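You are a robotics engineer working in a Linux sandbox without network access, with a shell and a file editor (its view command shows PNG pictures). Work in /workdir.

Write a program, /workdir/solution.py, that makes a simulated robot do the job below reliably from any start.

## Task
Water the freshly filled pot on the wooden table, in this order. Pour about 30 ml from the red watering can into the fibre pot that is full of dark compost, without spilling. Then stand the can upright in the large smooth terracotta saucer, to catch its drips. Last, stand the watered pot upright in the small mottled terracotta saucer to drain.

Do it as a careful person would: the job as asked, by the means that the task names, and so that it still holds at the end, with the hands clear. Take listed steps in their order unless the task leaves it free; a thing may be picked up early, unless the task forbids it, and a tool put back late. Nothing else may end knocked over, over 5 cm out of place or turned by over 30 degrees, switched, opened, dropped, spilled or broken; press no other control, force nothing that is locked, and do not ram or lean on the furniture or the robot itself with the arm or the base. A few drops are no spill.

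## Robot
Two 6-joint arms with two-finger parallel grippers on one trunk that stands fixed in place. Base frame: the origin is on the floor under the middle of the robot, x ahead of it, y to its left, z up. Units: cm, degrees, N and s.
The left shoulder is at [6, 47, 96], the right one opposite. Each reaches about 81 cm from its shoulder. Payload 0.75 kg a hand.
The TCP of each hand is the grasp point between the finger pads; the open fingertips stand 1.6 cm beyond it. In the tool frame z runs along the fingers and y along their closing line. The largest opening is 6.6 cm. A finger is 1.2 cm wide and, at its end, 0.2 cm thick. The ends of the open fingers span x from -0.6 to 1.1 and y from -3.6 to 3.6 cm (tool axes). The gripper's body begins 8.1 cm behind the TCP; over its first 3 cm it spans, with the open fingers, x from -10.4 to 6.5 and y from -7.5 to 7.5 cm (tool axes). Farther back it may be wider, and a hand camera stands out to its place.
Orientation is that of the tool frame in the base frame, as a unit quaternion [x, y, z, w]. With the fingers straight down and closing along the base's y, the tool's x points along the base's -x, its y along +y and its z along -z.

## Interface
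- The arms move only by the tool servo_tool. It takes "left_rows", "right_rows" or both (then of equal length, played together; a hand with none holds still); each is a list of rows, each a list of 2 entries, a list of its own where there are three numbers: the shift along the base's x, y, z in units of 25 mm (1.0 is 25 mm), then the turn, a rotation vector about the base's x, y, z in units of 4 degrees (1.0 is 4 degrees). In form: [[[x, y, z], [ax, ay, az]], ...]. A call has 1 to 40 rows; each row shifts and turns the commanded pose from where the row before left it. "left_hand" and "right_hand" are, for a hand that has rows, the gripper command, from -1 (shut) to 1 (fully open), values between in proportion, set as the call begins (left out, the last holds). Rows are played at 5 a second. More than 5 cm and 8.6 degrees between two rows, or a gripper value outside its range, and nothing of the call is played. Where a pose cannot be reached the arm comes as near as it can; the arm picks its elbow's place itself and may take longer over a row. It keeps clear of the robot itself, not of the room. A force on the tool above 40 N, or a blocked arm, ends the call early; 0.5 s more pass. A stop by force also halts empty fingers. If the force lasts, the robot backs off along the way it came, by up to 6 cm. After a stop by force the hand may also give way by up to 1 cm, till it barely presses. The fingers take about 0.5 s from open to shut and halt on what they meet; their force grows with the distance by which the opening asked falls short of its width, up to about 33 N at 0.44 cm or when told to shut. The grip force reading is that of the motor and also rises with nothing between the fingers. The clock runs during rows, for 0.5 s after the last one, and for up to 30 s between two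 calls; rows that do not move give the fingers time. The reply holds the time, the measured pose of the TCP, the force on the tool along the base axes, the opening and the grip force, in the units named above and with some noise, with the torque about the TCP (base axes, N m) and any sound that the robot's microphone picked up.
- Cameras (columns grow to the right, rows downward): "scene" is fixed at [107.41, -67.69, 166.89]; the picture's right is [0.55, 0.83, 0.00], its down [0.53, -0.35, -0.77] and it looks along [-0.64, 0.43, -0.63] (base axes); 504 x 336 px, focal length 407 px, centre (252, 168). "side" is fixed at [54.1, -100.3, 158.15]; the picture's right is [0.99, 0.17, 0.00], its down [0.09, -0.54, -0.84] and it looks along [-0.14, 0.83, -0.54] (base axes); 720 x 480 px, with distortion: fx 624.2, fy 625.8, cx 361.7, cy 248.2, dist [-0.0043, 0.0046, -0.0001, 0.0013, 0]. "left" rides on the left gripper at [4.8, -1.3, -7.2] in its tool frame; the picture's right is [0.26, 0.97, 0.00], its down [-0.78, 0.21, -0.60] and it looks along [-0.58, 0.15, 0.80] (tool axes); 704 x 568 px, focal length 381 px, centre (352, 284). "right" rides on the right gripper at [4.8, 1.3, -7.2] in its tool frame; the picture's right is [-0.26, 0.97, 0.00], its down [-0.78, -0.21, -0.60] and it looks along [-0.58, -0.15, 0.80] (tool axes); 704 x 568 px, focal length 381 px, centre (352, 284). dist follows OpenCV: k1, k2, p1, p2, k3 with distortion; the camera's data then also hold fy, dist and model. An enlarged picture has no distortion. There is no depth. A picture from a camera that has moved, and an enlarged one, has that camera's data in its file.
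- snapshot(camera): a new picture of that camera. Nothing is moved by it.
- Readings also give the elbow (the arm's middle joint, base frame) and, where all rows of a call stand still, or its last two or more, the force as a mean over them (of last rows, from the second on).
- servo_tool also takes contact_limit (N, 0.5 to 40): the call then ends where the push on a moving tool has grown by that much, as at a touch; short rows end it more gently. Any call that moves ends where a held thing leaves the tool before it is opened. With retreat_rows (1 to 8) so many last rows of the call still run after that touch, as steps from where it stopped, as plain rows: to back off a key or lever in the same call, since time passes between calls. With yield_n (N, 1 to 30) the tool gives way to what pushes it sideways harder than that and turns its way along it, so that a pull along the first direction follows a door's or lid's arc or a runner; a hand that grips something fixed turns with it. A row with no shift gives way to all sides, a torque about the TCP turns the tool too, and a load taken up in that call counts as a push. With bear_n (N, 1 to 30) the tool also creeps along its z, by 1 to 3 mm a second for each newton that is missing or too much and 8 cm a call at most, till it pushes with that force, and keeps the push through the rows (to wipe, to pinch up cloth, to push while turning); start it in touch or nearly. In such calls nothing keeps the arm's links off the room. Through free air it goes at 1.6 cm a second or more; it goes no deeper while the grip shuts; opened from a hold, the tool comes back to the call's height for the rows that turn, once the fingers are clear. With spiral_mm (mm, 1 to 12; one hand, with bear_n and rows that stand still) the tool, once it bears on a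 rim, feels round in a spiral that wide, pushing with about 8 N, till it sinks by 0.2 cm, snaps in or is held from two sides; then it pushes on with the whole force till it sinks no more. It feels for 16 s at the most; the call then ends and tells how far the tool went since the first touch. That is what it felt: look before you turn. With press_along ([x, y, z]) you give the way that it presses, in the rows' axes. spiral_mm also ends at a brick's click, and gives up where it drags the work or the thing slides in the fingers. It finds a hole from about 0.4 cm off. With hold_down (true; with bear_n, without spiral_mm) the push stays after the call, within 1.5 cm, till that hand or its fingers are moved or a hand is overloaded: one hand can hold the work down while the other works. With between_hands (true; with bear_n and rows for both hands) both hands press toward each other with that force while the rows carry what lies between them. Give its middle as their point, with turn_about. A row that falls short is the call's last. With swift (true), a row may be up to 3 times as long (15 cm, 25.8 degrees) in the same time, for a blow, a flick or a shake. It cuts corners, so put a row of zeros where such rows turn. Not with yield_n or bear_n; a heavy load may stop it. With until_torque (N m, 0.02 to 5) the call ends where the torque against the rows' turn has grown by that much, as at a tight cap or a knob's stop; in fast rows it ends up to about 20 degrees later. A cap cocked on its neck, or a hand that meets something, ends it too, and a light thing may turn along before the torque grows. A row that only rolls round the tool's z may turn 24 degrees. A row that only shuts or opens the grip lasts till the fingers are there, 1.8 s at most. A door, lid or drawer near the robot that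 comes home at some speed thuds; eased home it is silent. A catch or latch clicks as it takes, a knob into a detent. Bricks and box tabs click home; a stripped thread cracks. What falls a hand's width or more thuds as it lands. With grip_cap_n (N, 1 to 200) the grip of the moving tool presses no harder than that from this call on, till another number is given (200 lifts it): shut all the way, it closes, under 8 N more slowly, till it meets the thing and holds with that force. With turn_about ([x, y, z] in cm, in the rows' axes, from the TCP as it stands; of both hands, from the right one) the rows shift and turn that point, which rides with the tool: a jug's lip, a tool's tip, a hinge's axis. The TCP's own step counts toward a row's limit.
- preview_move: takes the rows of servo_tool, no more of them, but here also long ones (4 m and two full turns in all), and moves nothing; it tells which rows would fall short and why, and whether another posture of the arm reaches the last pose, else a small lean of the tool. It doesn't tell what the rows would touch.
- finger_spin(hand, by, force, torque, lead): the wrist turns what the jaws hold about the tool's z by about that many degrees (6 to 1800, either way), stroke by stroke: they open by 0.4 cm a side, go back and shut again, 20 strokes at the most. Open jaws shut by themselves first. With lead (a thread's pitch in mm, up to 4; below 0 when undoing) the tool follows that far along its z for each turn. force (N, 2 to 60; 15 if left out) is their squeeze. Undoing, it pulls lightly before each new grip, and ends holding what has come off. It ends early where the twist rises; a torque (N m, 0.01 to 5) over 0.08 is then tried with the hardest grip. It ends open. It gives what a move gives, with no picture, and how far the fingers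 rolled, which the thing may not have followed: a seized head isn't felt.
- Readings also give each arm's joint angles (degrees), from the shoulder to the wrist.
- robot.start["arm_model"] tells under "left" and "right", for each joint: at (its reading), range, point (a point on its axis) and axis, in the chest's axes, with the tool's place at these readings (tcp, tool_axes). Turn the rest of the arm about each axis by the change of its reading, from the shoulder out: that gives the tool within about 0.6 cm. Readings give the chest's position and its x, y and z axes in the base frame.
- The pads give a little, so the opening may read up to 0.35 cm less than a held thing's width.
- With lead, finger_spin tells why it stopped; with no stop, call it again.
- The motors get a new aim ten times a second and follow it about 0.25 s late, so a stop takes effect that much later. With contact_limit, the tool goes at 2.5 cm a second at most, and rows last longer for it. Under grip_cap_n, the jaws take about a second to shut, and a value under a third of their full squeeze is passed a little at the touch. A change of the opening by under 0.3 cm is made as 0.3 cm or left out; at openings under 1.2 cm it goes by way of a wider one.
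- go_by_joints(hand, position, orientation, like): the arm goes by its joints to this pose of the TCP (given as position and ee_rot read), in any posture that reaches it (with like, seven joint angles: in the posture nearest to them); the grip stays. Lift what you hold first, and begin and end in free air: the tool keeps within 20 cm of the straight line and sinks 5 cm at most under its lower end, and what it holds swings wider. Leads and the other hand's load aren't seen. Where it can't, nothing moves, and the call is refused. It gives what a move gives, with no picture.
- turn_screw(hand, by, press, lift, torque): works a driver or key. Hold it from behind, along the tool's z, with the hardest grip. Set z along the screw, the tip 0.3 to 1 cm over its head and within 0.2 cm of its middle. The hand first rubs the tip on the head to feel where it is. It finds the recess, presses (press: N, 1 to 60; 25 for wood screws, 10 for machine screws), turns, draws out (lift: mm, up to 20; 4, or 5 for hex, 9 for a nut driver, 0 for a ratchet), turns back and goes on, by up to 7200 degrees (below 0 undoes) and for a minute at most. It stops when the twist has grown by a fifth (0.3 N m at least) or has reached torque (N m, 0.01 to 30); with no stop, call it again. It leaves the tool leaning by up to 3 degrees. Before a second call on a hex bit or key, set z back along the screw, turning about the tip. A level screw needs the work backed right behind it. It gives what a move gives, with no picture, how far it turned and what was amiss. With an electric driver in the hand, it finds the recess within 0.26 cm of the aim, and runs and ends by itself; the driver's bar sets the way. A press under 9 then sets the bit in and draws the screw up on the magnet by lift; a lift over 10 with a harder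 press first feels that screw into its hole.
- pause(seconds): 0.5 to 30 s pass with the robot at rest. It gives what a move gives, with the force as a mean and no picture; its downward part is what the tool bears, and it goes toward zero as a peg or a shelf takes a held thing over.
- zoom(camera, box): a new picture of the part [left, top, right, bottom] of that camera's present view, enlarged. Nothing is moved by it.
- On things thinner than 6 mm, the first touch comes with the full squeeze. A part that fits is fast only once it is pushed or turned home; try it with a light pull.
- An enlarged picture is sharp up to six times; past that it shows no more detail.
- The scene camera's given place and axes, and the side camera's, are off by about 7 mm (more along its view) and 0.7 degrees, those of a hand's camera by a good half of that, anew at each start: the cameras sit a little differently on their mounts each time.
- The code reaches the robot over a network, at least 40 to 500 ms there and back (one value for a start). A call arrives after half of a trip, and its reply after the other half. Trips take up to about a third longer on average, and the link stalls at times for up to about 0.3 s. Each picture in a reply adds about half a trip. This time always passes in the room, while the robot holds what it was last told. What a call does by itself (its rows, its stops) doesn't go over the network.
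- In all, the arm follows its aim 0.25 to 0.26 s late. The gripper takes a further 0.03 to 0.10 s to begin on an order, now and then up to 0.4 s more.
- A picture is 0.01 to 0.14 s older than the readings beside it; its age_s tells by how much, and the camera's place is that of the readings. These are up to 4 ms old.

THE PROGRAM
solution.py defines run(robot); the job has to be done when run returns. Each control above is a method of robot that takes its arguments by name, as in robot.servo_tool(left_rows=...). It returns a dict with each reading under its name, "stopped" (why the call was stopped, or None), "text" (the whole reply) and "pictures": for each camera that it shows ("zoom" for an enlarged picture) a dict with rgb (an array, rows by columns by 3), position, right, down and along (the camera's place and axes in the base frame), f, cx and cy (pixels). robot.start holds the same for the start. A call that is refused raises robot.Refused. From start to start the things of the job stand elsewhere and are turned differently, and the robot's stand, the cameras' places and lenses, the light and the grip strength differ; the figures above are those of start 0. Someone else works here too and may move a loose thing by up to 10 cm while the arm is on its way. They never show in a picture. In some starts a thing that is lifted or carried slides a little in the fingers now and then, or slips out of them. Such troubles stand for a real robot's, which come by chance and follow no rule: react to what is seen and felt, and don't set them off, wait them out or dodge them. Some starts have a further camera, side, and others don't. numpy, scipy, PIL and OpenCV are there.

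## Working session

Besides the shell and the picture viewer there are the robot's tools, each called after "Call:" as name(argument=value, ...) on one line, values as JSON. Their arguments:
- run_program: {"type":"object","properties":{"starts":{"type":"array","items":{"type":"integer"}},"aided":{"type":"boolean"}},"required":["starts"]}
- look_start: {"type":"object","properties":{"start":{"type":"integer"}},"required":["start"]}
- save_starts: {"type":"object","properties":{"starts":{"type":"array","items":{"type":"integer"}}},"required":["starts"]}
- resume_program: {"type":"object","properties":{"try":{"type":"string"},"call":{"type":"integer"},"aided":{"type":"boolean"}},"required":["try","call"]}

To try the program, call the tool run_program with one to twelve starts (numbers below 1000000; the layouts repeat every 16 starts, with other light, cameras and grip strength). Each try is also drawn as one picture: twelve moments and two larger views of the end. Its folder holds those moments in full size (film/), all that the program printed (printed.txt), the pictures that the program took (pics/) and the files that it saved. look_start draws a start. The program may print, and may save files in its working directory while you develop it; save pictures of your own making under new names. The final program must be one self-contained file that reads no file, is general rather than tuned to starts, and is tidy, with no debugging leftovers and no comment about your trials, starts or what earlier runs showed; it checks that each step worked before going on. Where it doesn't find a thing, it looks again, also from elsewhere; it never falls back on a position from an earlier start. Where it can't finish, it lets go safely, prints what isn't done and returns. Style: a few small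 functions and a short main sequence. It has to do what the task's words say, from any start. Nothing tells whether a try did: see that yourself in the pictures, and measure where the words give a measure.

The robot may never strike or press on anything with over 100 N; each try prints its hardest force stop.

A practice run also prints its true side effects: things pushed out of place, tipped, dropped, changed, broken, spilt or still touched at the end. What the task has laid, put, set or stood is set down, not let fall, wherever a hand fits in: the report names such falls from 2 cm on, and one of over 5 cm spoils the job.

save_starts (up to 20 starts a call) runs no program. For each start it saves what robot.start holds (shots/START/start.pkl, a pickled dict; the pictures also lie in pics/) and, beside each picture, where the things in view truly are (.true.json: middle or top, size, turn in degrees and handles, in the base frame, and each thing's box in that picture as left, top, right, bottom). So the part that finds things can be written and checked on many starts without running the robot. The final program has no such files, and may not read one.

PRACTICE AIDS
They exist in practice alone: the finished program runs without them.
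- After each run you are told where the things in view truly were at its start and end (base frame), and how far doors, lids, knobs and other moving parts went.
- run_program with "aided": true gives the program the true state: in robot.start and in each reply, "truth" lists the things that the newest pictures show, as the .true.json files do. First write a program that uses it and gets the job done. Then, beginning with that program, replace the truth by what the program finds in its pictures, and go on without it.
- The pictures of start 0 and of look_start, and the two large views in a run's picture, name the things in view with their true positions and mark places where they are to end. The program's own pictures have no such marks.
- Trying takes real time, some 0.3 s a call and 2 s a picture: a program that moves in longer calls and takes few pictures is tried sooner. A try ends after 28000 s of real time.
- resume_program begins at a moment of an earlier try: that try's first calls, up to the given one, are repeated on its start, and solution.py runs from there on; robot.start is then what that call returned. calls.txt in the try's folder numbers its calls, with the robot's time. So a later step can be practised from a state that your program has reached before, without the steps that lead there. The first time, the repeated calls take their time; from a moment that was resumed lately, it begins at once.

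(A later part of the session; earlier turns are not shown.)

```bash
cd /workdir && cat src/d_arm.py src/e_plan.py
```

```text
# ---------------------------------------------------------------- the arms

JOINTS = [0, 1, 3, 4, 5, 6]                             # the readings that belong to real joints
JOINT_AXES = [2, 1, 1, 2, 1, 2]
SAG = np.array([0, 0.185, 0.1, 0.5, 0.4, 0.4])          # degrees that a joint gives per N m of the arm's weight
GIVE = np.array([0, 0.45, 0.2, 1.0, 1.0, 1.0])          # the same per N m of a load
STICK = np.array([0.11, 0.36, 0.18, 0.15, 0.15, 0.12])  # degrees that it trails by friction
RUB = np.array([0, 0.095, 0.07, 0.05, 0.05, 0.05])      # and so many more per N m
TUCKED = [-10, 75]                                      # shoulder and elbow of an arm that is drawn in
SETTLED = np.array([0.14, 0.16, 0.2, 0.5, 0.5, 0.5])
FINGERS = np.array([[0, y * side, z, r] for side in (1, -1)
                    for y, z, r in ((3.4, 0, 1.6), (3.9, -2.3, 1.6), (4.3, -4.8, 2.1))])
HAND = np.vstack([FINGERS, [[0, 0, -6, 3.5], [0, 5.5, -9.6, 2.6], [0, -5.5, -9.6, 2.6], [0, 0, -10, 3.5],
                            [4.3, 0, -9.3, 2.7], [-4.5, 0, -10.5, 2.5], [-8, 0, -10.3, 3],
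                            [0, 0, -14.5, 3.8], [0, 0, -19.5, 4]]])


class Linkage:
    """An arm's kinematics, with the joint angles signed so that both arms are alike."""

    def __init__(self, model, chest):
        shoulder, elbow, wrist = np.array(model['point'])[[1, 3, 5]]
        self.shoulder, self.range = shoulder + chest, np.array(model['range'])[JOINTS]
        self.upper, self.fore, self.hand = np.linalg.norm(np.diff([shoulder, elbow, wrist, model['tcp']], axis=0), axis=1)
        self.sign = np.where(np.equal(JOINT_AXES, 2), np.sign(model['axis'][0][2]), 1)
        crook = np.degrees(np.arcsin(np.cross(UP, unit(elbow - shoulder)) @ model['axis'][1])) - model['at'][1]
        self.zero = np.array([0, crook, -crook, 0, 0, 0])

    def frames(self, q):
        """The frame after each joint, then the tool's."""
        frames = [shift(*self.shoulder)]
        for length, axis, angle in zip((0, 0, self.upper, 0, self.fore, 0), JOINT_AXES, q + self.zero):
            frames.append(frames[-1] @ shift(z=length) @ turn(*angle * np.eye(3)[axis]))
        return np.array(frames[1:] + [frames[-1] @ shift(z=self.hand)])

    def tool(self, q):
        return self.frames(q)[-1]

    def postures(self, T):
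        """The joint angles, with the elbow up, that reach the tool pose T."""
        x, y, z = T[:3, 3] - self.hand * T[:3, 2] - self.shoulder
        cosine = (x * x + y * y + z * z - self.upper ** 2 - self.fore ** 2) / (2 * self.upper * self.fore)
        if abs(cosine) >= 1:
            return []
        bend = np.arccos(cosine)
        lift = np.arctan2(np.hypot(x, y), z) - np.arctan2(np.sin(bend), self.upper / self.fore + cosine)
        arm = np.degrees([np.arctan2(y, x), lift, bend])
        M = (turn(z=arm[0]) @ turn(y=arm[1] + arm[2])).T @ T
        wrists = ([np.arctan2(s * M[1, 2], s * M[0, 2]), s * np.arccos(np.clip(M[2, 2], -1, 1)),
                   np.arctan2(s * M[2, 1], -s * M[2, 0])] for s in (1, -1))
        return [q for q in (np.r_[arm, np.degrees(wrist)] - self.zero for wrist in wrists) if self.margin(q) > 2]

    def margin(self, q):
        return min((q - self.range[:, 0]).min(), (self.range[:, 1] - q).min())

    def strain(self, q):
        """Small for an easy posture; over 1 near a joint's limit, at full stretch or with a straight wrist."""
        spare_reach = (self.upper + self.fore) * (1 - np.cos(np.radians(q[2] + self.zero[2]) / 2))
        return max(10 / self.margin(q), 3.5 / spare_reach, 20 / (abs(q[4]) + 0.1))

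    def line(self, q, goals, about=np.eye(4), step=2.0):
        """The postures, from q on, that take a frame riding with the tool straight through the goals."""
        path = []
        for goal in goals:
            start = self.tool(q) @ about
            move, spin = step_between(start, goal)
            count = 1 + int(max(np.linalg.norm(move), np.linalg.norm(spin) / 2.5) / step)
            for share in np.arange(1, count + 1) / count:
                options = self.postures(stepped(start, move * share, spin * share) @ inv(about))
                options = [p for p in options if abs(p - q).max() < 30 and p[4] * q[4] > 0]
                if not options:
                    raise Setback('a pose is out of reach')
                q = options[0]
                path.append(q)
        return path

    def balls(self, q):
        frames = self.frames(q)
        forearm = np.linspace(frames[2, :3, 3], frames[4, :3, 3], 5, endpoint=False)
        return np.vstack([placed(frames[-1], HAND), np.c_[forearm, np.full(5, 3.5)]])

    def torques(self, q, load):
        """The N m on each joint from the arm's own weight, and from a load of so many kg below the TCP."""
        frames = self.frames(q)
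        places, axes = frames[:, :3, 3], frames[range(6), :3, JOINT_AXES] * -1

        def of(mass, place, last_joint):
            return 0.0981 * mass * np.sum(axes * np.cross(place - places[:6], UP), 1) * (np.arange(6) <= last_joint)
        own = (of(0.8, (places[1] + 2 * places[2]) / 3, 1) + of(0.7, (places[2] + places[4]) / 2, 2)
               + of(0.9, 0.55 * places[4] + 0.45 * places[6], 4))
        return own, of(load[0], carry(frames[-1], load[1]), 5)


class Arm(Linkage):
    """An arm whose moves allow for the sag and the friction of its joints.

    grip: how it takes the thing it is at; hold: that thing's pose in the tool frame while it is held;
    origin: where it was taken from; bias: how far off level and off the table it stood there by the readings.
    """

    def __init__(self, robot, name, readings):
        super().__init__(robot.start['arm_model'][name], robot.start['chest position'])
        self.robot, self.name, self.readings = robot, name, readings
        self.grip, self.hold, self.origin, self.bias, self.weight_share = None, None, None, np.eye(4), 0.0
        inward = -20 * np.sign(self.shoulder[1])
        self.parked = np.array([inward, *TUCKED, 0, 100, 0])
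        self.way, self.trim = np.zeros(6), np.zeros(6)
        self.aim, self.command = self.joints(), self.pose()
        view = View(robot.start['pictures'][name])
        self.camera = inv(self.pose()) @ pose(view.axes.T, view.eye)
        self.field = view.centre / view.f
        self.mount_error, self.mount_score = np.zeros(3), 0.6

    def read(self, what):
        return self.readings[f'{self.name}_{what}']

    def joints(self):
        return np.array(self.read('joint angles'))[JOINTS] * self.sign

    def pose(self):
        return pose(Rotation.from_quat(self.read('ee_rot')).as_matrix(), self.read('position'))

    def holds(self):
        return self.hold is not None and self.grip.widths[0] < self.read('grip_width') < self.grip.widths[1]

    def bulk(self, q):
        """The balls of the arm and its load."""
        load = [] if self.hold is None else [placed(self.tool(q) @ self.hold, self.grip.thing.balls)]
        return np.vstack([self.balls(q)] + load)

    def lead(self, q):
        """The angles to ask for so that the joints come to rest at q."""
        self.way = np.where(abs(q - self.aim) > 0.02, np.sign(q - self.aim), self.way)
        self.aim = q
        load = (0, np.zeros(3)) if self.hold is None else (self.grip.mass * self.weight_share,
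                                                           carry(self.hold, [0, 0, 3.5]))
        own, extra = self.torques(q, load)
        return q - SAG * own - GIVE * extra + self.way * (STICK + RUB * abs(own + extra)) + self.trim

    def call(self, control, **arguments):
        """One call to the robot; a move that is refused, stopped or falls short is a setback."""
        try:
            reply = control(**arguments)
            self.readings.update(reply)
            trouble = reply['stopped'] or next((key for key in reply if 'out of reach' in key), None)
        except self.robot.Refused as refusal:
            trouble = refusal
        if trouble:
            self.aim, self.command = self.joints(), self.pose()
            raise Setback(f'the {self.name} arm stopped: {trouble}')

    def play(self, path, weight_share=None, **options):
        """Follows the postures, a row each; the share of the load that the arm bears may change on the way."""
        rows, last = [], self.weight_share if weight_share is None else weight_share
        for q, self.weight_share in zip(path, np.linspace(self.weight_share, last, len(path) + 1)[1:]):
            goal = self.tool(self.lead(q))
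            move, spin = step_between(self.command, goal)
            count = 1 + int(max(np.linalg.norm(move) / 4.5, np.linalg.norm(spin) / 8))
            rows += [[(move / count / 2.5).tolist(), (spin / count / 4).tolist()]] * count
            self.command = goal
        rows.append([[0, 0, 0], [0, 0, 0]])
        for i in range(0, len(rows), 40):
            self.call(self.robot.servo_tool, **{f'{self.name}_rows': rows[i:i + 40]}, **options)

    def move(self, goal, about=np.eye(4), step=1.0):
        """Goes straight to the goal, then trims the joints till they read as they should."""
        self.play(self.line(self.aim, [goal], about, step))
        for _ in range(3):
            error = (self.aim - self.joints()) * (abs(self.aim - self.joints()) > SETTLED)
            if not error.any() or near(self.pose(), self.tool(self.aim), 0.22, 0.8):
                break
            self.way = np.clip(self.way + np.sign(error), -1, 1)
            self.trim = np.clip(self.trim + 0.6 * error, -2, 2)
            self.play([self.aim])

    def jump(self, q):
        """Goes to the posture by the joints."""
        self.trim = np.zeros(6)
        q = self.lead(q)
        self.command = self.tool(q)
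        self.call(self.robot.go_by_joints, hand=self.name, position=self.command[:3, 3].tolist(),
                  orientation=Rotation.from_matrix(self.command[:3, :3]).as_quat().tolist(),
                  like=np.insert(q * self.sign, 2, 0).tolist())

    def fingers(self, opening, **options):
        self.play([self.aim] * 7, **{f'{self.name}_hand': opening}, **options)

    def look(self):
        """A view from the hand; where the open fingers show well, they tell how the camera sits on its mount."""
        picture = self.robot.snapshot(camera=self.name)['pictures'][self.name]
        view = View(picture)
        if self.read('grip_width') > 6.5:
            tool = pose(view.axes.T, view.eye) @ inv(self.camera)
            seen, score = fit_edges(view, [(functools.partial(finger_ends, view), -60 * view.light)], tool,
                                    (0.4, 0.4, 0.4, 0.01, 0.01, 0.01), 20)
            if score > self.mount_score:
                self.mount_error, self.mount_score = view.axes @ (tool - seen)[:3, 3], score
        view.eye = view.eye + self.mount_error @ view.axes
        fingers = [(FINGER + [0, self.read('grip_width') / 2, 0]) * [1, side, 1] for side in (1, -1)]
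        view.hidden = view.cover(fingers, self.pose()) > 0
        return view


# ---------------------------------------------------------------- planning

Grip = collections.namedtuple('Grip', 'thing grasps opening force widths mass lift')
CAN_GRIP = Grip(CAN, [(shift(-2.9, 0, 15.8) @ turn(y=-16) @ turn(z=skew) @ pose(axes_from([0, side, 0], UP * flip)),
                       abs(skew) / 50 + 0.1 * (flip != side))
                      for side in (1, -1) for flip in (1, -1) for skew in (0, -20, 20)],
                opening=0.15, force=200, widths=(0.2, 1.6), mass=0.35, lift=5.0)
POT_GRIP = Grip(POT, [(turn(z=angle) @ shift(-0.3, 0, 3.6) @ turn(y=132), abs(angle) / 100)
                      for angle in range(-75, 76, 15)],
                opening=1.0, force=7, widths=(1.0, 6.3), mass=0.08, lift=4.0)
APPROACH = [(14, 1.5), (9.5, 0), (5.5, 0), (-0.3, 0)]   # how far behind and above the grasp the hand halts
POUR_TILTS = (15, 25, 42)                               # safe with any filling, about at rest, the steepest


def pouring(tilt):
    """The can, tilted so far with its lip over the pot, in the pot's frame."""
    T = turn(y=tilt) @ shift(*-CAN_LIP)
    return shift(-1.1, 0, max(POT_TOP + 2.6, 2.2 - carry(T, [5.9, 0, 0])[2])) @ T


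def clearance(job, arm, path, spare=()):
    """How far the arm stays from the other arm and from the things on the table, except those to spare."""
    other = job.other(arm)
    spare = [*spare, *(each.grip.thing for each in (arm, other) if each.hold is not None)]
    standing = [placed(T, thing.balls) for thing, T in job.places.items() if thing in (CAN, POT) and thing not in spare]
    obstacles = np.vstack([other.bulk(other.aim), *standing])
    return min(gap(arm.bulk(q), obstacles) for q in path)


def headroom(balls):
    """How far the balls stay above the clutter, which is low in the work area and may be tall beside it."""
    x, y, z, r = balls.T
    beside = (x + r > WORK_AREA[0, 0] + 8) & ((y - r < WORK_AREA[0, 1] - 15) | (y + r > WORK_AREA[1, 1] + 2))
    return (z - r - TABLE - np.where(beside, 22, 4)).min()


def path_cost(job, arm, path, spare=()):
    """Low for a short and easy path with room around it."""
    room = clearance(job, arm, path[::2] + path[-1:], spare)
    strain = max(arm.strain(q) for q in path)
    if room < 2.5 or strain > 1.5:
        raise Setback('there is no clear path')
    return strain ** 2 + 2 / room + len(path) / 40


def ranked(options, plan):
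    """The plans that can be made of the options, the cheapest first; a plan is (cost, ...)."""
    plans = []
    for option in options:
        with contextlib.suppress(Setback):
            plans.append(plan(option))
    if not plans:
        raise Setback('no way was found for the arm')
    return sorted(plans, key=lambda item: item[0])


def arc(A, B, centre):
    """Poses from A to B that keep their distance from the centre."""
    a, b = (complex(*(T[:2, 3] - centre[:2])) for T in (A, B))
    move, spin = step_between(A, B)
    for share in (0.25, 0.5, 0.75, 1):
        T, place = stepped(A, move * share, spin * share), a * (b / a) ** share
        T[:2, 3] = centre[:2] + [place.real, place.imag]
        yield T


def plan_pour(job, arm, q, hold):
    """The cost, the pot's frame turned to the way of pouring, and the path that brings the can there."""
    def plan(angle):
        pot = job.places[POT] @ turn(z=angle)
        path = arm.line(q, arc(arm.tool(q) @ hold, pot @ shift(z=2) @ pouring(0) @ arm.bias, pot[:3, 3]), hold)
        tilts = arm.line(path[-1], [pot @ pouring(tilt) @ arm.bias for tilt in POUR_TILTS], hold)
        return path_cost(job, arm, path + tilts, [CAN, POT]) + job.whim() / 2, pot, path
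    return ranked(range(0, 360, 10), plan)[0]


def plan_grasp(job, arm, grip):
    """The tool's pose in the thing's frame, and the posture that the approach begins in."""
    place = job.places[grip.thing]

    def stops(grasp):
        return [place @ shift(z=up) @ grasp @ shift(z=-back) for back, up in APPROACH]

    def plan(option):
        grasp, cost, q = option
        path = arm.line(q, stops(grasp)[1:] + [place @ shift(z=grip.lift) @ grasp])
        cost += path_cost(job, arm, path, [grip.thing]) + abs(q[3]) / 500 + job.whim()
        if grip.thing is CAN and job.poured < DOSE - DOSE_SLACK:
            cost += plan_pour(job, arm, path[-1], inv(grasp))[0]
        return cost, grasp, q
    arm.bias = np.eye(4)
    return ranked([(grasp, cost, q) for grasp, cost in grip.grasps for q in arm.postures(stops(grasp)[0])], plan)[0][1:]


def drawn_back(tool):
    """The tool's poses on its way back from a thing."""
    return [tool @ shift(z=-9), shift(z=1.5) @ tool @ shift(z=-12)]


def hovering(arm, seat, short):
    """The load's pose at its carrying height, so many cm short of the seat."""
    back = -short * unit((seat @ inv(arm.hold))[:3, 2] * [1, 1, 0])
    return shift(*back[:2], arm.grip.thing.rest + arm.grip.lift - TABLE - 0.7) @ seat


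def plan_seat(job, arm, place, short):
    """The load's pose when stood at the place, the path that brings it near there, and the postures after that."""
    thing, start = arm.grip.thing, arm.tool(arm.aim) @ arm.hold
    centre = job.places[POT if thing is CAN else CAN][:3, 3]
    kept_free = placed(job.places[POT], np.array([[-6, 0, 8, 6]]))

    def plan(angle):
        seat = shift(*place) @ turn(z=heading(start) + angle)
        over = hovering(arm, seat @ arm.bias, short)
        tool = seat @ arm.bias @ inv(arm.hold)
        path = arm.line(arm.aim, arc(start, over, centre), arm.hold)
        sweep = arm.line(path[-1], [tool, *drawn_back(tool)])
        cost = path_cost(job, arm, path + sweep, [POT]) + job.whim()
        if thing is CAN:
            facing = unit((job.other(arm).shoulder - place) * [1, 1, 0]) @ tool[:3, 2]
            return cost - facing + 5 / max(gap(placed(seat, CAN.balls), kept_free), 0.1), seat, path, sweep
        return cost + abs(angle) / 60, seat, path, sweep
    return ranked(range(-180, 180, 15), plan)[0][1:]


def hidden_share(eye, points, balls):
    """The share of the points that the balls hide, or nearly hide, from the eye."""
    rays, centres = points - eye, balls[:, :3] - eye
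    reach = np.clip(unit(rays) @ centres.T, 0, np.linalg.norm(rays, axis=1)[:, None])
    miss = np.linalg.norm(unit(rays)[:, None] * reach[..., None] - centres, axis=2) - balls[:, 3]
    return np.clip(1 - miss.min(1), 0, 1).mean()


def plan_view(job, arm, points, frame, direction, spread, keep_off):
    """Postures that show the points, the best first, and keep off the given balls.

    The camera is to lie from the frame's origin in about this direction, or in its mirror image in y.
    """
    dice, views = job.dice, []
    for _ in range(4000):
        noise, length = dice.normal(size=3), dice.uniform(19, 45)
        eye = carry(frame, unit(unit(direction) * [1, dice.choice([1, -1]), 1] + noise * spread) * length)
        axes = axes_from(unit(points - eye).mean(0), dice.normal(size=3)) @ turn(*dice.normal((-6, 0), (8, 5)))[:3, :3]
        tool = pose(axes, eye) @ inv(arm.camera)
        for q in arm.postures(tool):
            if arm.strain(q) > 1.5:
                continue
            seen = (points - eye) @ axes
            outside = np.any(abs(seen[:, :2] / seen[:, 2:]) > arm.field - 0.15, axis=1).mean()
            hidden = hidden_share(eye, points, np.vstack([placed(tool, FINGERS), job.other(arm).balls(job.other(arm).aim)]))
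            balls = arm.balls(q)
            room = min(gap(balls, keep_off), headroom(balls))
            if room > 4.5:
                views.append((0.3 * noise @ noise + length / 12 + 8 * (outside + hidden) + 5 / room
                              + 0.5 * arm.strain(q) ** 2 + abs(q - arm.aim).max() / 150, q))
    return [q for _, q in sorted(views, key=lambda view: view[0])[:8]]


def plan_travel(job, arm, goal):
    """Postures that lead the free arm to the goal through clear space, no more than 40 degrees apart."""
    def between(postures, step):
        return [q for a, b in zip([arm.aim] + postures, postures)
                for q in np.linspace(a, b, 2 + int(abs(b - a).max() / step))[1:]]

    def room(q):
        return min(clearance(job, arm, [q]), headroom(arm.balls(q)))
    first, last = (np.r_[q[0], TUCKED, q[3:]] for q in (arm.aim, goal))
    needed = min(3.5, room(arm.aim) - 0.5, room(goal) - 0.5)
    for way in ([], [first], [last], [first, last], [first, arm.parked, last]):
        if all(room(q) > needed for q in between(way + [goal], 3)):
            return between(way + [goal], 40)
    raise Setback(f'there is no clear way for the {arm.name} arm')
```

```bash
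cd /workdir && cat src/f_job.py
```

```text
# ---------------------------------------------------------------- finding things

class Job:
    """The two arms, where the things stand, and how far the work has come."""

    def __init__(self, robot):
        readings = dict(robot.start)
        self.robot, self.places, self.poured = robot, {}, 0.0
        self.setbacks, self.dice = 0, np.random.default_rng(0)
        self.left, self.right = Arm(robot, 'left', readings), Arm(robot, 'right', readings)
        self.fixed = {camera: View(picture) for camera, picture in robot.start['pictures'].items()
                      if camera not in ('left', 'right')}

    def other(self, arm):
        return self.left if arm is self.right else self.right

    def whim(self):
        """A chance cost, once a step has had setbacks, so that its next plan differs from the last."""
        return self.dice.uniform(0, 0.5 * self.setbacks)


def refit(view, thing, guess, tilt):
    slack = (2, 2, 2, tilt, tilt, 6)
    return fit(view, thing, fit(view, thing, guess, slack)[0], slack)


def locate(view, thing, guess, tilt=6):
    """The thing's pose in the view, near the guess or as far from it as it may have been moved.

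    tilt: how far the guess may well lean.
    """
    best, best_score = None, thing.sure
    slid = slide_onto(view, thing, guess, 11, 3)[0]
    around = [shift(*2 * side * axis) @ T for axis in np.eye(3) for side in (1, -1) for T in (slid, guess)]
    for count, T in enumerate([guess, slid] + around):
        T, score = refit(view, thing, T, tilt)
        score -= 0.03 * min(distance(T, guess), 3)
        if score > best_score:
            best, best_score = T, score
        if count and best_score > thing.sure + 0.12:
            break
    if best is None:
        raise Setback(f'the {thing.name} does not show where it should')
    return best


def track(view, thing, last, tilt=6):
    """The same for a thing that has just been seen, and is most likely still there."""
    T, score = refit(view, thing, last, tilt)
    return T if score > 0.85 * thing.sure and distance(T, last) < 1 else locate(view, thing, last, tilt)


def enlarged(job, camera, thing, T):
    """A view of that fixed camera that the thing about fills."""
    view = job.fixed[camera]
    middle, size = carry(T, thing.middle), np.array(view.shape[::-1])
    half = size / size[1] * min(view.f * (0.6 * thing.size[0] + 3) / view.depth(middle), size[1] / 2)
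    centre = np.clip(view.project(middle), half, size - half)
    box = np.clip(np.r_[centre - half, centre + half], 0, np.r_[size, size])
    return View(job.robot.zoom(camera=camera, box=box.tolist())['pictures']['zoom'])


def fixed_matches(job, thing):
    """The poses and scores of what looks most like the thing to the fixed cameras."""
    slack, found = (3, 3, 0.3, 0.7, 0.7, 20), []
    for camera in job.fixed:
        view = View(job.robot.snapshot(camera=camera)['pictures'][camera])
        found += [(*fit(view, thing, T, slack), camera) for T in guesses(view, thing)]
    found.sort(key=lambda match: -match[1])
    return [fit(enlarged(job, camera, thing, T), thing, T, slack) for T, _, camera in found[:2]]


def hand_matches(job, thing, spot):
    """The same as seen from above the spot by the nearer free hand, which is then parked again."""
    arm = min((job.left, job.right), key=lambda arm: (arm.hold is not None, abs(arm.shoulder[1] - spot[1])))
    try:
        watch(job, arm, oval(18, 18, TABLE) + [*spot, 0], shift(*spot, TABLE + 15), (-0.3, 0, 1), 0.3)
    except Setback:
        return []
    view = arm.look()
    travel(job, arm, arm.parked)
    return [fit(view, thing, T, (3, 3, 2, 5, 5, 20)) for T in guesses(view, thing)]


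def find(job, thing):
    """Looks for the thing, from elsewhere if need be, and notes where it stands.

    One that has been seen and is now hidden keeps its place: a hand's camera checks that before anything touches it.
    """
    last = job.places.get(thing)
    for spot in [None] + (SURVEY if last is None else [last[:2, 3]] * 2):
        matches = fixed_matches(job, thing) if spot is None else hand_matches(job, thing, spot)
        T, score = max(matches, key=lambda match: match[1], default=(None, 0))
        if score > thing.sure + 0.08:
            job.places[thing] = shift(*T[:2, 3], thing.rest) @ turn(z=heading(T) if thing is CAN else 0)
            break
    if thing not in job.places:
        raise Setback(f'the {thing.name} was not found')
    return job.places[thing]


# ---------------------------------------------------------------- handling things

def travel(job, arm, goal):
    if abs(goal - arm.aim).max() > 1:
        for q in plan_travel(job, arm, goal):
            arm.jump(q)


def watch(job, arm, points, frame, direction, spread, sweep=()):
    """Brings the free arm's camera to a view of the points, clear of the other arm's coming postures."""
    other = job.other(arm)
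    keep_off = np.vstack([other.bulk(q) for q in [other.aim, *sweep[::2]]])
    for q in plan_view(job, arm, points, frame, direction, spread, keep_off):
        with contextlib.suppress(Setback):
            return travel(job, arm, q)
    raise Setback(f'the {arm.name} camera has no view of the work')


def load_pose(arm):
    if not arm.holds():
        raise Setback(f'the {arm.grip.thing.name} is not in the hand')
    return arm.pose() @ arm.hold


def close_in(arm, place, grasp):
    """Takes the open hand to the grasp, with a look at each halt; gives the thing's pose by the arm's readings."""
    thing = arm.grip.thing
    seen = locate(arm.look(), thing, place)
    for back, _ in APPROACH[1:] + APPROACH[-1:]:
        if distance(seen, place) > 7:
            break
        if back < 0:
            arm.fingers(arm.grip.opening)
        arm.move(seen @ grasp @ shift(z=-back))
        seen = track(arm.look(), thing, seen)
        off = distance(arm.pose(), seen @ grasp @ shift(z=-back))
        if off > 1.5 + 0.3 * back:
            break
        if back < 0 and off < 0.6:
            return seen
    raise Setback(f'the {thing.name} has moved')


def pick(job, arm, grip):
    """Takes the thing and lifts it."""
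    thing = grip.thing
    place = find(job, thing)
    travel(job, job.other(arm), job.other(arm).parked)
    grasp, q = plan_grasp(job, arm, grip)
    travel(job, arm, q)
    arm.grip = grip
    seen = close_in(arm, place, grasp)
    arm.fingers(-1, grip_cap_n=grip.force)
    arm.hold, arm.origin = inv(arm.pose()) @ seen, seen
    arm.bias = inv(shift(*seen[:2, 3], thing.rest) @ turn(z=heading(seen))) @ seen
    arm.play(arm.line(arm.aim, [shift(z=0.2) @ load_pose(arm)], arm.hold) * 4, weight_share=1)
    arm.move(shift(z=grip.lift) @ seen, arm.hold)
    load_pose(arm)


def let_go(arm):
    """Opens the hand and draws it back from the thing."""
    arm.hold = None
    arm.fingers(arm.grip.opening, grip_cap_n=200)
    arm.grip = None
    arm.play(arm.line(arm.aim, drawn_back(arm.tool(arm.aim)), step=1.2))
    arm.fingers(1)


def set_down(arm, seat):
    """Lowers the load onto the seat, lets that take its weight, and lets go."""
    arm.play(arm.line(arm.aim, [shift(z=-0.25) @ seat], arm.hold, step=0.25))
    arm.play([arm.aim] * 6, weight_share=0)
    let_go(arm)


def vertical(job, arm):
    """The vertical in the frame of the arm's load: by the fixed cameras for the can, else by the readings."""
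    believed, ups = load_pose(arm), []
    for camera in job.fixed if arm.grip.thing is CAN else ():
        with contextlib.suppress(Setback):
            ups.append(locate(enlarged(job, camera, CAN, believed), CAN, believed)[2, :3])
    return unit(np.mean(ups or [(believed @ inv(arm.bias))[2, :3]], axis=0))


class Sighting:
    """Repeated looks from one place at an arm's load and at the thing that it is brought to.

    load, seen and up: the load, the target and the vertical as the watching camera has them;
    offset: what takes the arm's readings to these.
    """

    def __init__(self, job, watcher, arm, target):
        self.watcher, self.arm, self.target, self.offset = watcher, arm, target, np.eye(4)
        self.see_load(locate)
        self.up = self.load[:3, :3] @ vertical(job, arm)
        self.seen = shift(*(self.load - load_pose(arm))[:3, 3]) @ job.places[target]
        self.see_target(locate)

    def see_load(self, search):
        arm, self.view = self.arm, self.watcher.look()
        if self.watcher is arm:
            arm.hold = pot_in_fingers(self.view, arm.pose(), arm.hold)
            self.load = load_pose(arm)
            self.view.hidden |= cv2.dilate(self.view.cover(POT.grids, self.load), np.ones((9, 9))) > 0
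        else:
            self.load = search(self.view, arm.grip.thing, self.offset @ load_pose(arm))
            self.offset = self.load @ inv(load_pose(arm))

    def see_target(self, search):
        self.seen = search(self.view, self.target, stood_up(self.seen, self.up), tilt=1.5)

    def look(self):
        self.see_load(track)
        self.see_target(track)

    def aim(self):
        """The target's frame, turned as the load is, where the arm has to take it to be."""
        return inv(self.offset) @ stood_up(pose(self.load[:3, :3], self.seen[:3, 3]), self.up)


def bring(job, arm, goal):
    """Moves the load a short way to the goal, provided that the other arm is not in the way."""
    if distance(goal, load_pose(arm)) > 11 or clearance(job, arm, arm.line(arm.aim, [goal], arm.hold), [POT]) < 1:
        raise Setback(f'the {arm.grip.thing.name} cannot be brought to its place')
    arm.move(goal, arm.hold, step=0.8)


# ---------------------------------------------------------------- the steps

def line_up(job, sighting, tilt):
    """Brings the can to rest at this tilt with its lip over the pot."""
    for _ in range(6):
        goal, can = sighting.aim() @ pouring(tilt), load_pose(job.right)
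        off = distance(goal @ shift(*CAN_LIP), can @ shift(*CAN_LIP))
        if off < 0.6 and np.linalg.norm(step_between(goal, can)[1]) < 2:
            return
        bring(job, job.right, shift(z=0.8 if off > 2 else 0) @ goal)
        sighting.look()
    raise Setback('the spout does not come to rest over the pot')


def steady_volume(sighting):
    """The ml in the can, from looks that agree."""
    volumes = []
    while len(volumes) < 2 or len(volumes) < 5 and abs(volumes[-1] - volumes[-2]) > 1.2:
        sighting.look()
        volumes.append(water_volume(sighting.view, sighting.load, sighting.up))
    return np.median(volumes)


def burst(arm, pot, rest, tilt, seconds):
    """Tilts the can from rest, holds it there and tilts it back, all in one call."""
    tilts = [*np.linspace(rest, tilt, 7), *[tilt] * round(seconds * 5), *np.linspace(tilt, rest, 6)[1:]]
    path = [arm.line(arm.aim, [pot @ pouring(angle)], arm.hold)[-1] for angle in tilts]
    arm.play(path + path[-1:] * 3)


def dose(job, sighting):
    """Pours in bursts, reading the waterline after each, till the pot has had its share."""
    head, rate = 1.0, 6.0
    rest = tilt_for(water_volume(sighting.view, sighting.load, sighting.up), 0) - 6
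    line_up(job, sighting, rest)
    volume = steady_volume(sighting)
    for _ in range(15):
        if job.poured > DOSE - DOSE_SLACK or head > 2.5:
            break
        line_up(job, sighting, rest)
        seconds = np.clip(min(DOSE - job.poured, 13) / rate - 0.4, 0, 3)
        before, expected = job.poured, rate * (seconds + 0.4)
        job.poured += expected
        burst(job.right, sighting.aim(), rest, tilt_for(volume, head), seconds)
        left = steady_volume(sighting)
        flowed, volume = volume - left, left
        job.poured = before + flowed
        if flowed < 0.3 * expected:
            head += 0.3
        elif flowed > 4:
            rate = flowed / (seconds + 0.4)
    if job.poured < DOSE - DOSE_SLACK:
        raise Setback('the water does not flow')


def survey(job):
    for thing in (CAN, POT, LARGE_SAUCER, SMALL_SAUCER):
        find(job, thing)


def water_pot(job):
    arm, watcher = job.right, job.left
    if job.poured > DOSE - DOSE_SLACK:
        return
    if arm.hold is None:
        pick(job, arm, CAN_GRIP)
    find(job, POT)
    _, pot, path = plan_pour(job, arm, arm.aim, arm.hold)
    arm.play(path)
    arm.move(pot @ shift(z=2) @ pouring(POUR_TILTS[0]) @ arm.bias, arm.hold)
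    resting = pot @ pouring(POUR_TILTS[1])
    points = np.vstack([carry(resting, [*oval(3.7, 2.6, CAN_MOUTH, 8), CAN_LIP, [9, 0, 5.6], [0, 4, 1], [0, -4, 1]]),
                        carry(pot, oval(3, 3, POT_TOP, 4))])
    sweep = arm.line(arm.aim, [pot @ pouring(tilt) @ arm.bias for tilt in POUR_TILTS], arm.hold)
    watch(job, watcher, points, resting @ shift(z=CAN_MOUTH), (0.08, 0.53, 1), (0.1, 0.03, 0), sweep)
    sighting = Sighting(job, watcher, arm, POT)
    line_up(job, sighting, POUR_TILTS[0])
    with contextlib.suppress(Setback):
        watcher.move(sighting.offset @ sighting.aim() @ inv(pot) @ watcher.tool(watcher.aim))
    dose(job, Sighting(job, watcher, arm, POT))
    withdraw(job)


def floor(saucer):
    return shift(z=SAUCER_FLOOR * saucer.size[2])


def carry_to(job, arm, grip, saucer, short):
    """Carries the thing to the saucer; gives its pose when stood there, and the arm's postures yet to come."""
    if arm.hold is None:
        pick(job, arm, grip)
    seat, path, sweep = plan_seat(job, arm, (find(job, saucer) @ floor(saucer))[:3, 3], short)
    arm.play(path)
    return seat, sweep


def stand(job, sighting):
    """Sets the load down in the sighted saucer and sees that it stands there."""
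    thing, saucer = sighting.arm.grip.thing, sighting.target
    seat = sighting.aim() @ floor(saucer)
    set_down(sighting.arm, seat)
    job.places[thing] = job.places[saucer] @ floor(saucer) @ turn(z=heading(seat))
    view = sighting.watcher.look()
    ground = track(view, saucer, sighting.seen, tilt=1.5) @ floor(saucer)
    stands = inv(ground) @ track(view, thing, sighting.offset @ seat)
    if lean(stands) > 8 or np.linalg.norm(stands[:3, 3]) > 2.8:
        raise Setback(f'the {thing.name} does not stand well in the {saucer.name}')
    withdraw(job)


def stand_can(job):
    """The can fits its saucer closely, so the other hand watches it all the way down."""
    arm, watcher, saucer = job.right, job.left, LARGE_SAUCER
    seat, sweep = carry_to(job, arm, CAN_GRIP, saucer, 0)
    facing = pose(axes_from(UP, np.cross(UP, watcher.shoulder - seat[:3, 3])), carry(seat, [0, 0, 4]))
    points = np.vstack([carry(seat, CAN.balls[:, :3]), carry(job.places[saucer], saucer.balls[:, :3])])
    watch(job, watcher, points, facing, (1, 0, 0.9), (0.1, 0.4, 0.2), sweep)
    sighting, height = Sighting(job, watcher, arm, saucer), 3.5
    for _ in range(7):
        seat = sighting.aim() @ floor(saucer)
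        off = np.linalg.norm((inv(seat) @ load_pose(arm))[:2, 3])
        if height == 1 and off < 0.35:
            return stand(job, sighting)
        height = 1 if off < 0.7 else 3.5
        bring(job, arm, seat @ shift(z=height))
        sighting.look()
    raise Setback(f'the {CAN.name} does not come to rest over the {saucer.name}')


def stand_pot(job):
    """The fingers hide the pot from the other hand, so its own hand sights the saucer past it."""
    arm, saucer = job.left, SMALL_SAUCER
    carry_to(job, arm, POT_GRIP, saucer, 6 + (0, -1.5, 1.5)[job.setbacks % 3])
    sighting = Sighting(job, arm, arm, saucer)
    bring(job, arm, hovering(arm, sighting.aim() @ floor(saucer), 6.5))
    sighting.look()
    bring(job, arm, sighting.aim() @ floor(saucer) @ shift(z=2.5))
    stand(job, sighting)


def withdraw(job):
    """Brings a load upright and clear of the table, and the free hands out of the way."""
    job.left.call(job.robot.pause, seconds=0.5)
    for arm in (job.left, job.right):
        if arm.holds():
            T = arm.tool(arm.aim) @ arm.hold
            level = shift(*T[:2, 3], arm.grip.thing.rest + arm.grip.lift) @ turn(z=heading(T)) @ arm.bias
            arm.move(level, arm.hold)
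        elif arm.grip:
            let_go(arm)
    for arm in (job.left, job.right):
        if arm.hold is None:
            travel(job, arm, arm.parked)


def go_back(job):
    """Withdraws, and brings a load back over the place it was taken from, where it hides nothing."""
    withdraw(job)
    for arm in (job.left, job.right):
        if arm.holds():
            centre = job.places[POT if arm.grip.thing is CAN else CAN][:3, 3]
            over = shift(z=arm.grip.lift) @ arm.origin
            arm.play(arm.line(arm.aim, arc(load_pose(arm), over, centre), arm.hold))
            arm.move(over, arm.hold)


def put_back(job):
    """Stands a load where it was taken from, and clears the hands."""
    go_back(job)
    for arm in (job.left, job.right):
        if arm.holds():
            set_down(arm, arm.origin)
    withdraw(job)


def attempt(job, step):
    """Tries the step a few times; tells why it failed, or None."""
    for job.setbacks in range(6):
        try:
            return step(job)
        except Setback as setback:
            trouble = setback
            print(f'Setback: {trouble}.')
            with contextlib.suppress(Setback):
                go_back(job)
    return trouble


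def run(robot):
    job = Job(robot)
    steps = [('finding the things', survey),
             ('watering the pot', water_pot),
             ('standing the can in the large saucer', stand_can),
             ('standing the pot in the small saucer', stand_pot)]
    for number, (_, step) in enumerate(steps):
        trouble = attempt(job, step)
        if trouble:
            attempt(job, put_back)
            print(f'Not done, as {trouble}: ' + ', '.join(name for name, _ in steps[number:]) + '.')
            return
    print(f'Done: {job.poured:.0f} ml poured, and the can and the pot stand in their saucers.')
```

```bash
cd /workdir && cat dev/dbg.py && cat dev/off.py && cat dev/pours.py && cat dev/t40.py && ls dev && ls -d */ | head -50 && ls runs 2>/dev/null | tail -20
```

```text
# ---- development logging
import pickle, time, traceback
np.set_printoptions(suppress=True, linewidth=200, precision=2)
_N = [0]; _J = []
_print = print
def print(*a, **k):
    with open('log.txt', 'a') as f: _print(*a, file=f)
    if str(a[0]).startswith(('Setback', 'Done', 'Not done')): _print(_now(), *a)
def _show(T): return f"{T[:3,3].round(2)} ypr {Rotation.from_matrix(T[:3,:3]).as_euler('ZYX',degrees=True).round(1)}"
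def _now(): return '%6.1f' % _J[-1].left.readings['time'] if _J else ''
def _wrap(name, after, owner=None):
    f = getattr(owner, name) if owner else globals()[name]
    def g(*a, **k):
        try: r = f(*a, **k)
        except Setback as e:
            if name not in ('line',): print(_now(), name, 'FAILS', e)
            raise
        t = after(r, *a, **k)
        if t: print(_now(), name, t)
        return r
    setattr(owner, name, g) if owner else globals().__setitem__(name, g)
_wrap('__init__', lambda r, job, robot: _J.append(job), Job)
_last = {}
_fit = fit
def fit(view, thing, guess, slack):
    T, sc = _fit(view, thing, guess, slack)
    if sc >= max(_last.setdefault('all', []), default=0): _last.update(T=T, sc=sc)
    _last['all'].append(round(float(sc), 2)); return T, sc
_V = View.__init__
def _vinit(self, picture):
    _V(self, picture); self.n = _N[0]; _N[0] += 1
    self.raw = picture
View.__init__ = _vinit
_LOG = []; _DEPTH = [0]
def _logged(_f, tag):
  def g(view, thing, guess, *a, **k):
    if not _DEPTH[0]: _last['all'] = []
    _DEPTH[0] += 1
    try:
        _last['T'] = _f(view, thing, guess, *a, **k); return _last['T']
    finally:
      _DEPTH[0] -= 1
      if not _DEPTH[0]:
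        T = _last.get('T', guess); print(_now(), f'  see#{view.n} {thing.name[:7]}', _show(T), _last['all'][1::2], 'off %.1f d %.0f' % (distance(T, guess), view.depth(T[:3, 3])), tag)
        _LOG.append((view.n, thing.name, guess, T, view.eye)); pickle.dump(_LOG, open('log.pkl', 'wb'))
        if not hasattr(view, 'im'):
            view.im = np.array(view.raw['rgb'])[..., ::-1].copy()
            cv2.imwrite(f'v{view.n:03d}_raw.png', view.im); cv2.imwrite(f'v{view.n:03d}_hid.png', np.uint8(view.hidden) * 255); pickle.dump({k: v for k, v in view.raw.items() if k != 'rgb'}, open(f'v{view.n:03d}.pkl', 'wb'))
        try:
            for where, layer in contours(view, thing, T):
                X, o = where(T); u, n = on_picture(view, X, o); d, ok = edge_offsets(layer, u, n, 3)
                for p, good in zip(u, ok & (abs(d) < 1.5)): cv2.circle(view.im, tuple(int(c) for c in np.clip(p - .5, -99, 999).round()), 1, (255, 255, 0) if good else (255, 0, 255), -1)
        except Exception: pass
        cv2.imwrite(f'v{view.n:03d}.jpg', view.im)
  return g
locate = _logged(locate, 'L'); track = _logged(track, 'T')
_wrap('pot_in_fingers', lambda r, view, tool, hold: f'{_show(r @ inv(hold))} lean {lean(r, -UP):.0f}')
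_find = find
def find(job, thing):
    _last['all'] = []; r = _find(job, thing); print(_now(), 'find', thing.name, r[:2, 3], '%.0f' % heading(r), _last['all']); return r
_wrap('plan_grasp', lambda r, job, arm, grip: f'{_show(r[0])} q {r[1].round()}')
_wrap('plan_seat', lambda r, *a: f'{_show(r[0])} q {r[1][-1].round()}')
_wrap('watch', lambda r, job, arm, pts, frame, *a: f'{arm.aim.round()} eye {carry(inv(frame), (arm.pose() @ arm.camera)[:3, 3]).round()}')
_wrap('pick', lambda r, job, arm, grip: f"width {arm.read('grip_width')} force {arm.read('grasp_force')} tool in thing {_show(inv(arm.hold))} bias {_show(arm.bias)} mount {arm.mount_error} {arm.mount_score:.2f}")
_wrap('vertical', lambda r, job, arm: f'{r.round(3)} by arm {(load_pose(arm) @ inv(arm.bias))[2,:3].round(3)}')
def _wv(r, view, can, up):
    e = carry(inv(can), view.eye) - [0, 0, 11.1]; X = waterline(view, can); h = X @ (up @ can[:3, :3]); k = abs(h - np.median(h)) < .25
    return f'V {r:.1f} tilt {lean(can, up):.1f} lat {np.degrees(np.arctan2(e[1], e[2])):.0f} fwd {np.degrees(np.arctan2(e[0], e[2])):.0f} n {k.sum()}/{len(X)} x {X[k,0].min():.1f}..{X[k,0].max():.1f} slope {np.degrees(np.polyfit(X[k,0], h[k], 1)[0]):.1f}'
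_wrap('water_volume', _wv)
_wrap('steady_volume', lambda r, s: f'{r:.1f} lip {carry(inv(s.aim()) @ load_pose(s.arm), CAN_LIP)}')
_wrap('burst', lambda r, arm, pot, rest, tilt, sec: f'rest {rest:.1f} tilt {tilt:.1f} s {sec:.2f} poured~ {_J[-1].poured:.1f}')
_wrap('bring', lambda r, job, arm, goal: f'err {np.concatenate(step_between(goal, load_pose(arm)))} width {arm.read("grip_width")}')
_wrap('set_down', lambda r, arm, seat: _show(seat))
_wrap('aim', lambda r, s, *a: None if s.target is POT else 'load in target ' + _show(inv(r) @ load_pose(s.arm)), Sighting)
_play = Arm.play
def _plog(self, path, *a, **k):
    try: _play(self, path, *a, **k)
    finally:
        with open('arm.txt', 'a') as f: _print(_now(), self.name[0], len(path), 'q', self.aim.round(1), 'e', self.aim - self.joints(), 'way', self.way.astype(int), 'trim', self.trim, 'xyz', (self.pose() - self.tool(self.aim))[:3, 3], 'fk', (self.pose() - self.tool(self.joints()))[:3, 3], 'w', self.read('grip_width'), 'F', self.read('force'), k, file=f)
Arm.play = _plog
ONLY = '@ONLY@'
if 'noside' in ONLY:
    _init = Job.__init__
    def _noside(job, robot): _init(job, robot); job.fixed.pop('side', None)
    Job.__init__ = _noside
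if 'blind' in ONLY:
    def fixed_matches(job, thing): return []
if 'pot' in ONLY:
    def water_pot(job): pass
    def stand_can(job): pass
_run = run
def run(robot):
    t = time.process_time()
    try: _run(robot)
    except Exception: traceback.print_exc(file=__import__('sys').stdout)
    print(_now(), 'cpu %.0f' % (time.process_time() - t), 'views', _N[0])
import sys,json,glob,pickle,time
from PIL import Image
exec(''.join(open(f).read() for f in sorted(glob.glob('/workdir/src/*.py'))))
np.set_printoptions(suppress=True,linewidth=200,precision=2)
def load(f):
    p=json.load(open(f[:-4]+'.json')); p['position']=np.array(p['position']); p['rgb']=np.array(Image.open(f).convert('RGB')); return p
def truth_poses(tr):
    out={}
    for t in tr:
        c=np.array(t['centre']); n=t['name']
        if 'watering' in n: out[CAN]=shift(*c-[0,0,8.3])@turn(z=t['yaw']+180)@shift(-4.35)
        if 'filled' in n: out[POT]=shift(*c-[0,0,2.97])
        if 'saucer' in n: out[LARGE_SAUCER if t['size'][0]>13 else SMALL_SAUCER]=shift(c[0],c[1],85)
    return out
def start_truth(i):
    out={}
    for cam in ('scene','side'):
        tr=json.load(open(f'/workdir/shots/{i%16}/pics/000_{cam}.true.json')); out.update(truth_poses(tr if isinstance(tr,list) else tr['things']))
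    return out
def show(T): return f"{T[:3,3].round(2)} ypr {Rotation.from_matrix(T[:3,:3]).as_euler('ZYX',degrees=True).round(1)}"
def draw(im,view,thing,T,col=(0,255,255)):
    for where,layer in contours(view,thing,T):
        X,o=where(T); u,n=on_picture(view,X,o); d,ok=edge_offsets(layer,u,n,3)
        for a,k in zip(u,ok&(abs(d)<1.5)): cv2.circle(im,tuple((a-.5).round().astype(int)),1,col if k else (255,0,255),-1)
    return im
def saved(run,n):
    p=pickle.load(open(f'/workdir/runs/{run}/v{n:03d}.pkl','rb')); p['rgb']=np.array(Image.open(f'/workdir/runs/{run}/v{n:03d}_raw.png').convert('RGB')); v=View(p)
    L=[e for e in pickle.load(open(f'/workdir/runs/{run}/log.pkl','rb')) if e[0]==n]; v.eye=L[0][4]; v.raw=p['rgb']
    by={t.name:t for t in (CAN,POT,LARGE_SAUCER,SMALL_SAUCER)}
    return v,{by[e[1]]:(e[2],e[3]) for e in L}
CAMS=pickle.load(open('/workdir/dev/cam.pkl','rb'))
BY={t.name:t for t in (CAN,POT,LARGE_SAUCER,SMALL_SAUCER)}
def saved2(run,n):
    v,d=saved(run,n); p=pickle.load(open(f'/workdir/runs/{run}/v{n:03d}.pkl','rb'))
    import os
    if os.path.exists(f'/workdir/runs/{run}/v{n:03d}_hid.png'):
        v.hidden=cv2.imread(f'/workdir/runs/{run}/v{n:03d}_hid.png',0)>0
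    elif abs(v.f-381)<25 and v.shape==(568,704):
        best=None
        for side in CAMS:
            tool=pose(v.axes.T,np.array(p['position']))@inv(CAMS[side])
            for w in (6.6,3.8,5.0):
                if (w==5.0)!=(list(d)==[SMALL_SAUCER]): continue
                g=[(FINGER+[0,w/2,0])*[1,s,1] for s in (1,-1)]; m=v.cover(g,tool)>0; band=(cv2.dilate(np.uint8(m),np.ones((25,25)))>0); inn=m&~(cv2.erode(np.uint8(m),np.ones((25,25)))>0)
                sc=v.light[band&~m].mean()-v.light[inn].mean()
                if w==5.0: m=v.cover(g+[carry(inv(shift(-.2,0,3.6)@turn(y=132)),POT.grids[0])],tool)>0
                if best is None or sc>best[0]: best=(sc,m)
        v.hidden=best[1]
    return v,d
def views(pattern):
    import os
    for r in sorted(glob.glob('/workdir/runs/'+pattern)):
        run=os.path.basename(r)
        for n in sorted({e[0] for e in pickle.load(open(r+'/log.pkl','rb'))}): yield run,n,[e[1] for e in pickle.load(open(r+'/log.pkl','rb')) if e[0]==n]
import re,sys,glob,numpy as np
for r in sorted(sum((glob.glob('runs/'+p) for p in sys.argv[1:]),[]),key=lambda r:(int(r.split('start')[1])%16,r)):
    try: L=open(r+'/log.txt').read().split('\n')
    except OSError: continue
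    g=next((l for l in L if 'plan_grasp' in l),''); w=next((l for l in L if ' watch ' in l),'')
    V=[(float(m[1]),float(m[2]),float(m[3])) for l in L for m in [re.search(r'V (\S+) tilt (\S+).*slope (\S+)',l)] if m]
    S=[float(m[1]) for l in L for m in [re.search(r'steady_volume (\S+) lip',l)] if m]
    B=[m[1] for l in L for m in [re.search(r'burst rest \S+ tilt (\S+)',l)] if m]
    i=[k for k,l in enumerate(L) if 'steady_volume' in l and 'lip' in l]
    if not i: continue
    c=[(max(eval(m[1])),int(m[2])) for l in L[i[0]:i[-1]] for m in [re.search(r'waterin.*\] (\[.*\]) off \S+ d (\d+)',l)] if m]
    print('%2d'%(int(r.split('start')[1])%16),r[5:].replace('_start',' ').ljust(8),re.search(r'ypr \[(.*?)\]',g)[1].ljust(18),re.search(r'watch (\[.*?\])',w)[1].ljust(38),re.search(r'eye (.*)',w)[1].ljust(17),'sc %.2f d %d'%tuple(np.mean(c,0)),'V0 %.0f'%V[0][0],'S',np.round(S[:6]).astype(int),'sl %.1f'%np.median([v[2] for v in V]),B[:3])
src=open('/workdir/dev/t36.py').read(); exec(src[:src.index("if __name__")])
def rim(view,ring,T):
    points, outward = line_edge(view, carry(T, ring))
    front = np.sum(unit(points - points.mean(0)) * unit(view.eye - points), 1) > -0.1
    return points[front], outward[front]
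RING=(oval(3.47,2.38,11.15,72)-[0.03,0,0])[4:-3]
def contours(view,thing,T):
    k=_contours(view,thing,T)
    if thing is CAN:
        k=[(k[0][0],np.maximum(k[0][1],0))]
        if 'rim' in MODE[0]: k.append((functools.partial(rim,view,RING),-k[0][1]))
    return k
def fit_edges(view, kinds, guess, slack, px_per_cm):
    T, stiffness = guess, 1 / np.array(slack) ** 2
    for reach in np.maximum(np.array([1.2, 0.9, 0.6, 0.45, 0.3, 0.2, 0.15, 0.15]) * px_per_cm, 2.5).round():
        offset, slope, clear, blocked = edge_misfit(view, kinds, T, reach)
        if clear.sum() < 12:
            return guess, 0.0
        weight = clear / (1 + (offset / (0.3 * reach)) ** 2) / (0.5 * reach) ** 2
        if 'blk' in MODE[0]: weight=weight*~blocked
        if 'sq' in MODE[0]: weight=weight/(1 + (offset / (0.5 * reach)) ** 2)
        change = np.linalg.solve(slope.T @ (slope * weight[:, None]) + np.diag(stiffness),
                                 slope.T @ (weight * offset) + stiffness * np.concatenate(step_between(T, guess)))
        T = stepped(T, change[:3], change[3:])
    matched = clear & (abs(offset) < max(1.2, 0.08 * px_per_cm))
    return T, matched.sum() / max(np.sum(matched | ~blocked), 0.4 * len(offset))
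rng=np.random.default_rng(0)
for run in sys.argv[2:]:
    P=pourviews(run); up=np.mean([u for n,u in P],0); print(run)
    for n,_ in P[:2]+P[3:14:2]:
        v,d=saved2(run,n); g,T=d[CAN]; pot=d[POT][1]; row=''
        G=[stepped(T,rng.normal(0,.4,3),rng.normal(0,1,3)) for _ in range(4)]
        for MODE[0] in sys.argv[1].split(','):
            R=[]
            for g in G:
                F,s=max((refit(v,CAN,shift(*o)@g,6) for o in np.vstack([np.zeros(3),0.6*np.eye(3),-0.6*np.eye(3)])),key=lambda m:m[1])
                try: V=water_volume(v,F,unit(up))
                except Setback: V=np.nan
                R.append([s,V,lean(F,unit(up)),*(carry(F,CAN_LIP)-pot[:3,3])])
            R=np.array(R); m=R.mean(0); row+=f' | {MODE[0]} {m[0]:.2f} V {m[1]:5.1f}~{R[:,1].std():4.1f} t {m[2]:.1f} z {m[5]:.1f}'
        print(' ',n,row)
arm2.py
base.py
cam.pkl
dbg.py
fake.py
fitshape.py
inhand.py
kin.py
lev.py
mkres.py
mont.py
off.py
p1.py
p10.py
p2.py
p3.py
p4.py
p5.py
p6.py
p7.py
p8.py
p9.py
pours.py
shape.pkl
shape.py
t1.py
t10.py
t11.py
t12.py
t13.py
t14.py
t15.py
t16.py
t17.py
t18.py
t2.py
t20.py
t21.py
t22.py
t23.py
t24.py
t25.py
t26.py
t27.py
t28.py
t29.py
t3.py
t30.py
t31.py
t32.py
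t33.py
t34.py
t35.py
t36.py
t37.py
t38.py
t39.py
t4.py
t40.py
t5.py
t6.py
t7.py
t8.py
t9.py
trim.py
util.py
vis.py
__pycache__/
dev/
my/
pics/
runs/
shots/
src/
start0/
025_start118
025_start119
026_start10
026_start112
026_start118
026_start13
026_start3
026_start9
027_start105
027_start112
027_start116
027_start118
027_start120
027_start121
027_start122
027_start123
027_start124
027_start125
027_start126
027_start127
```

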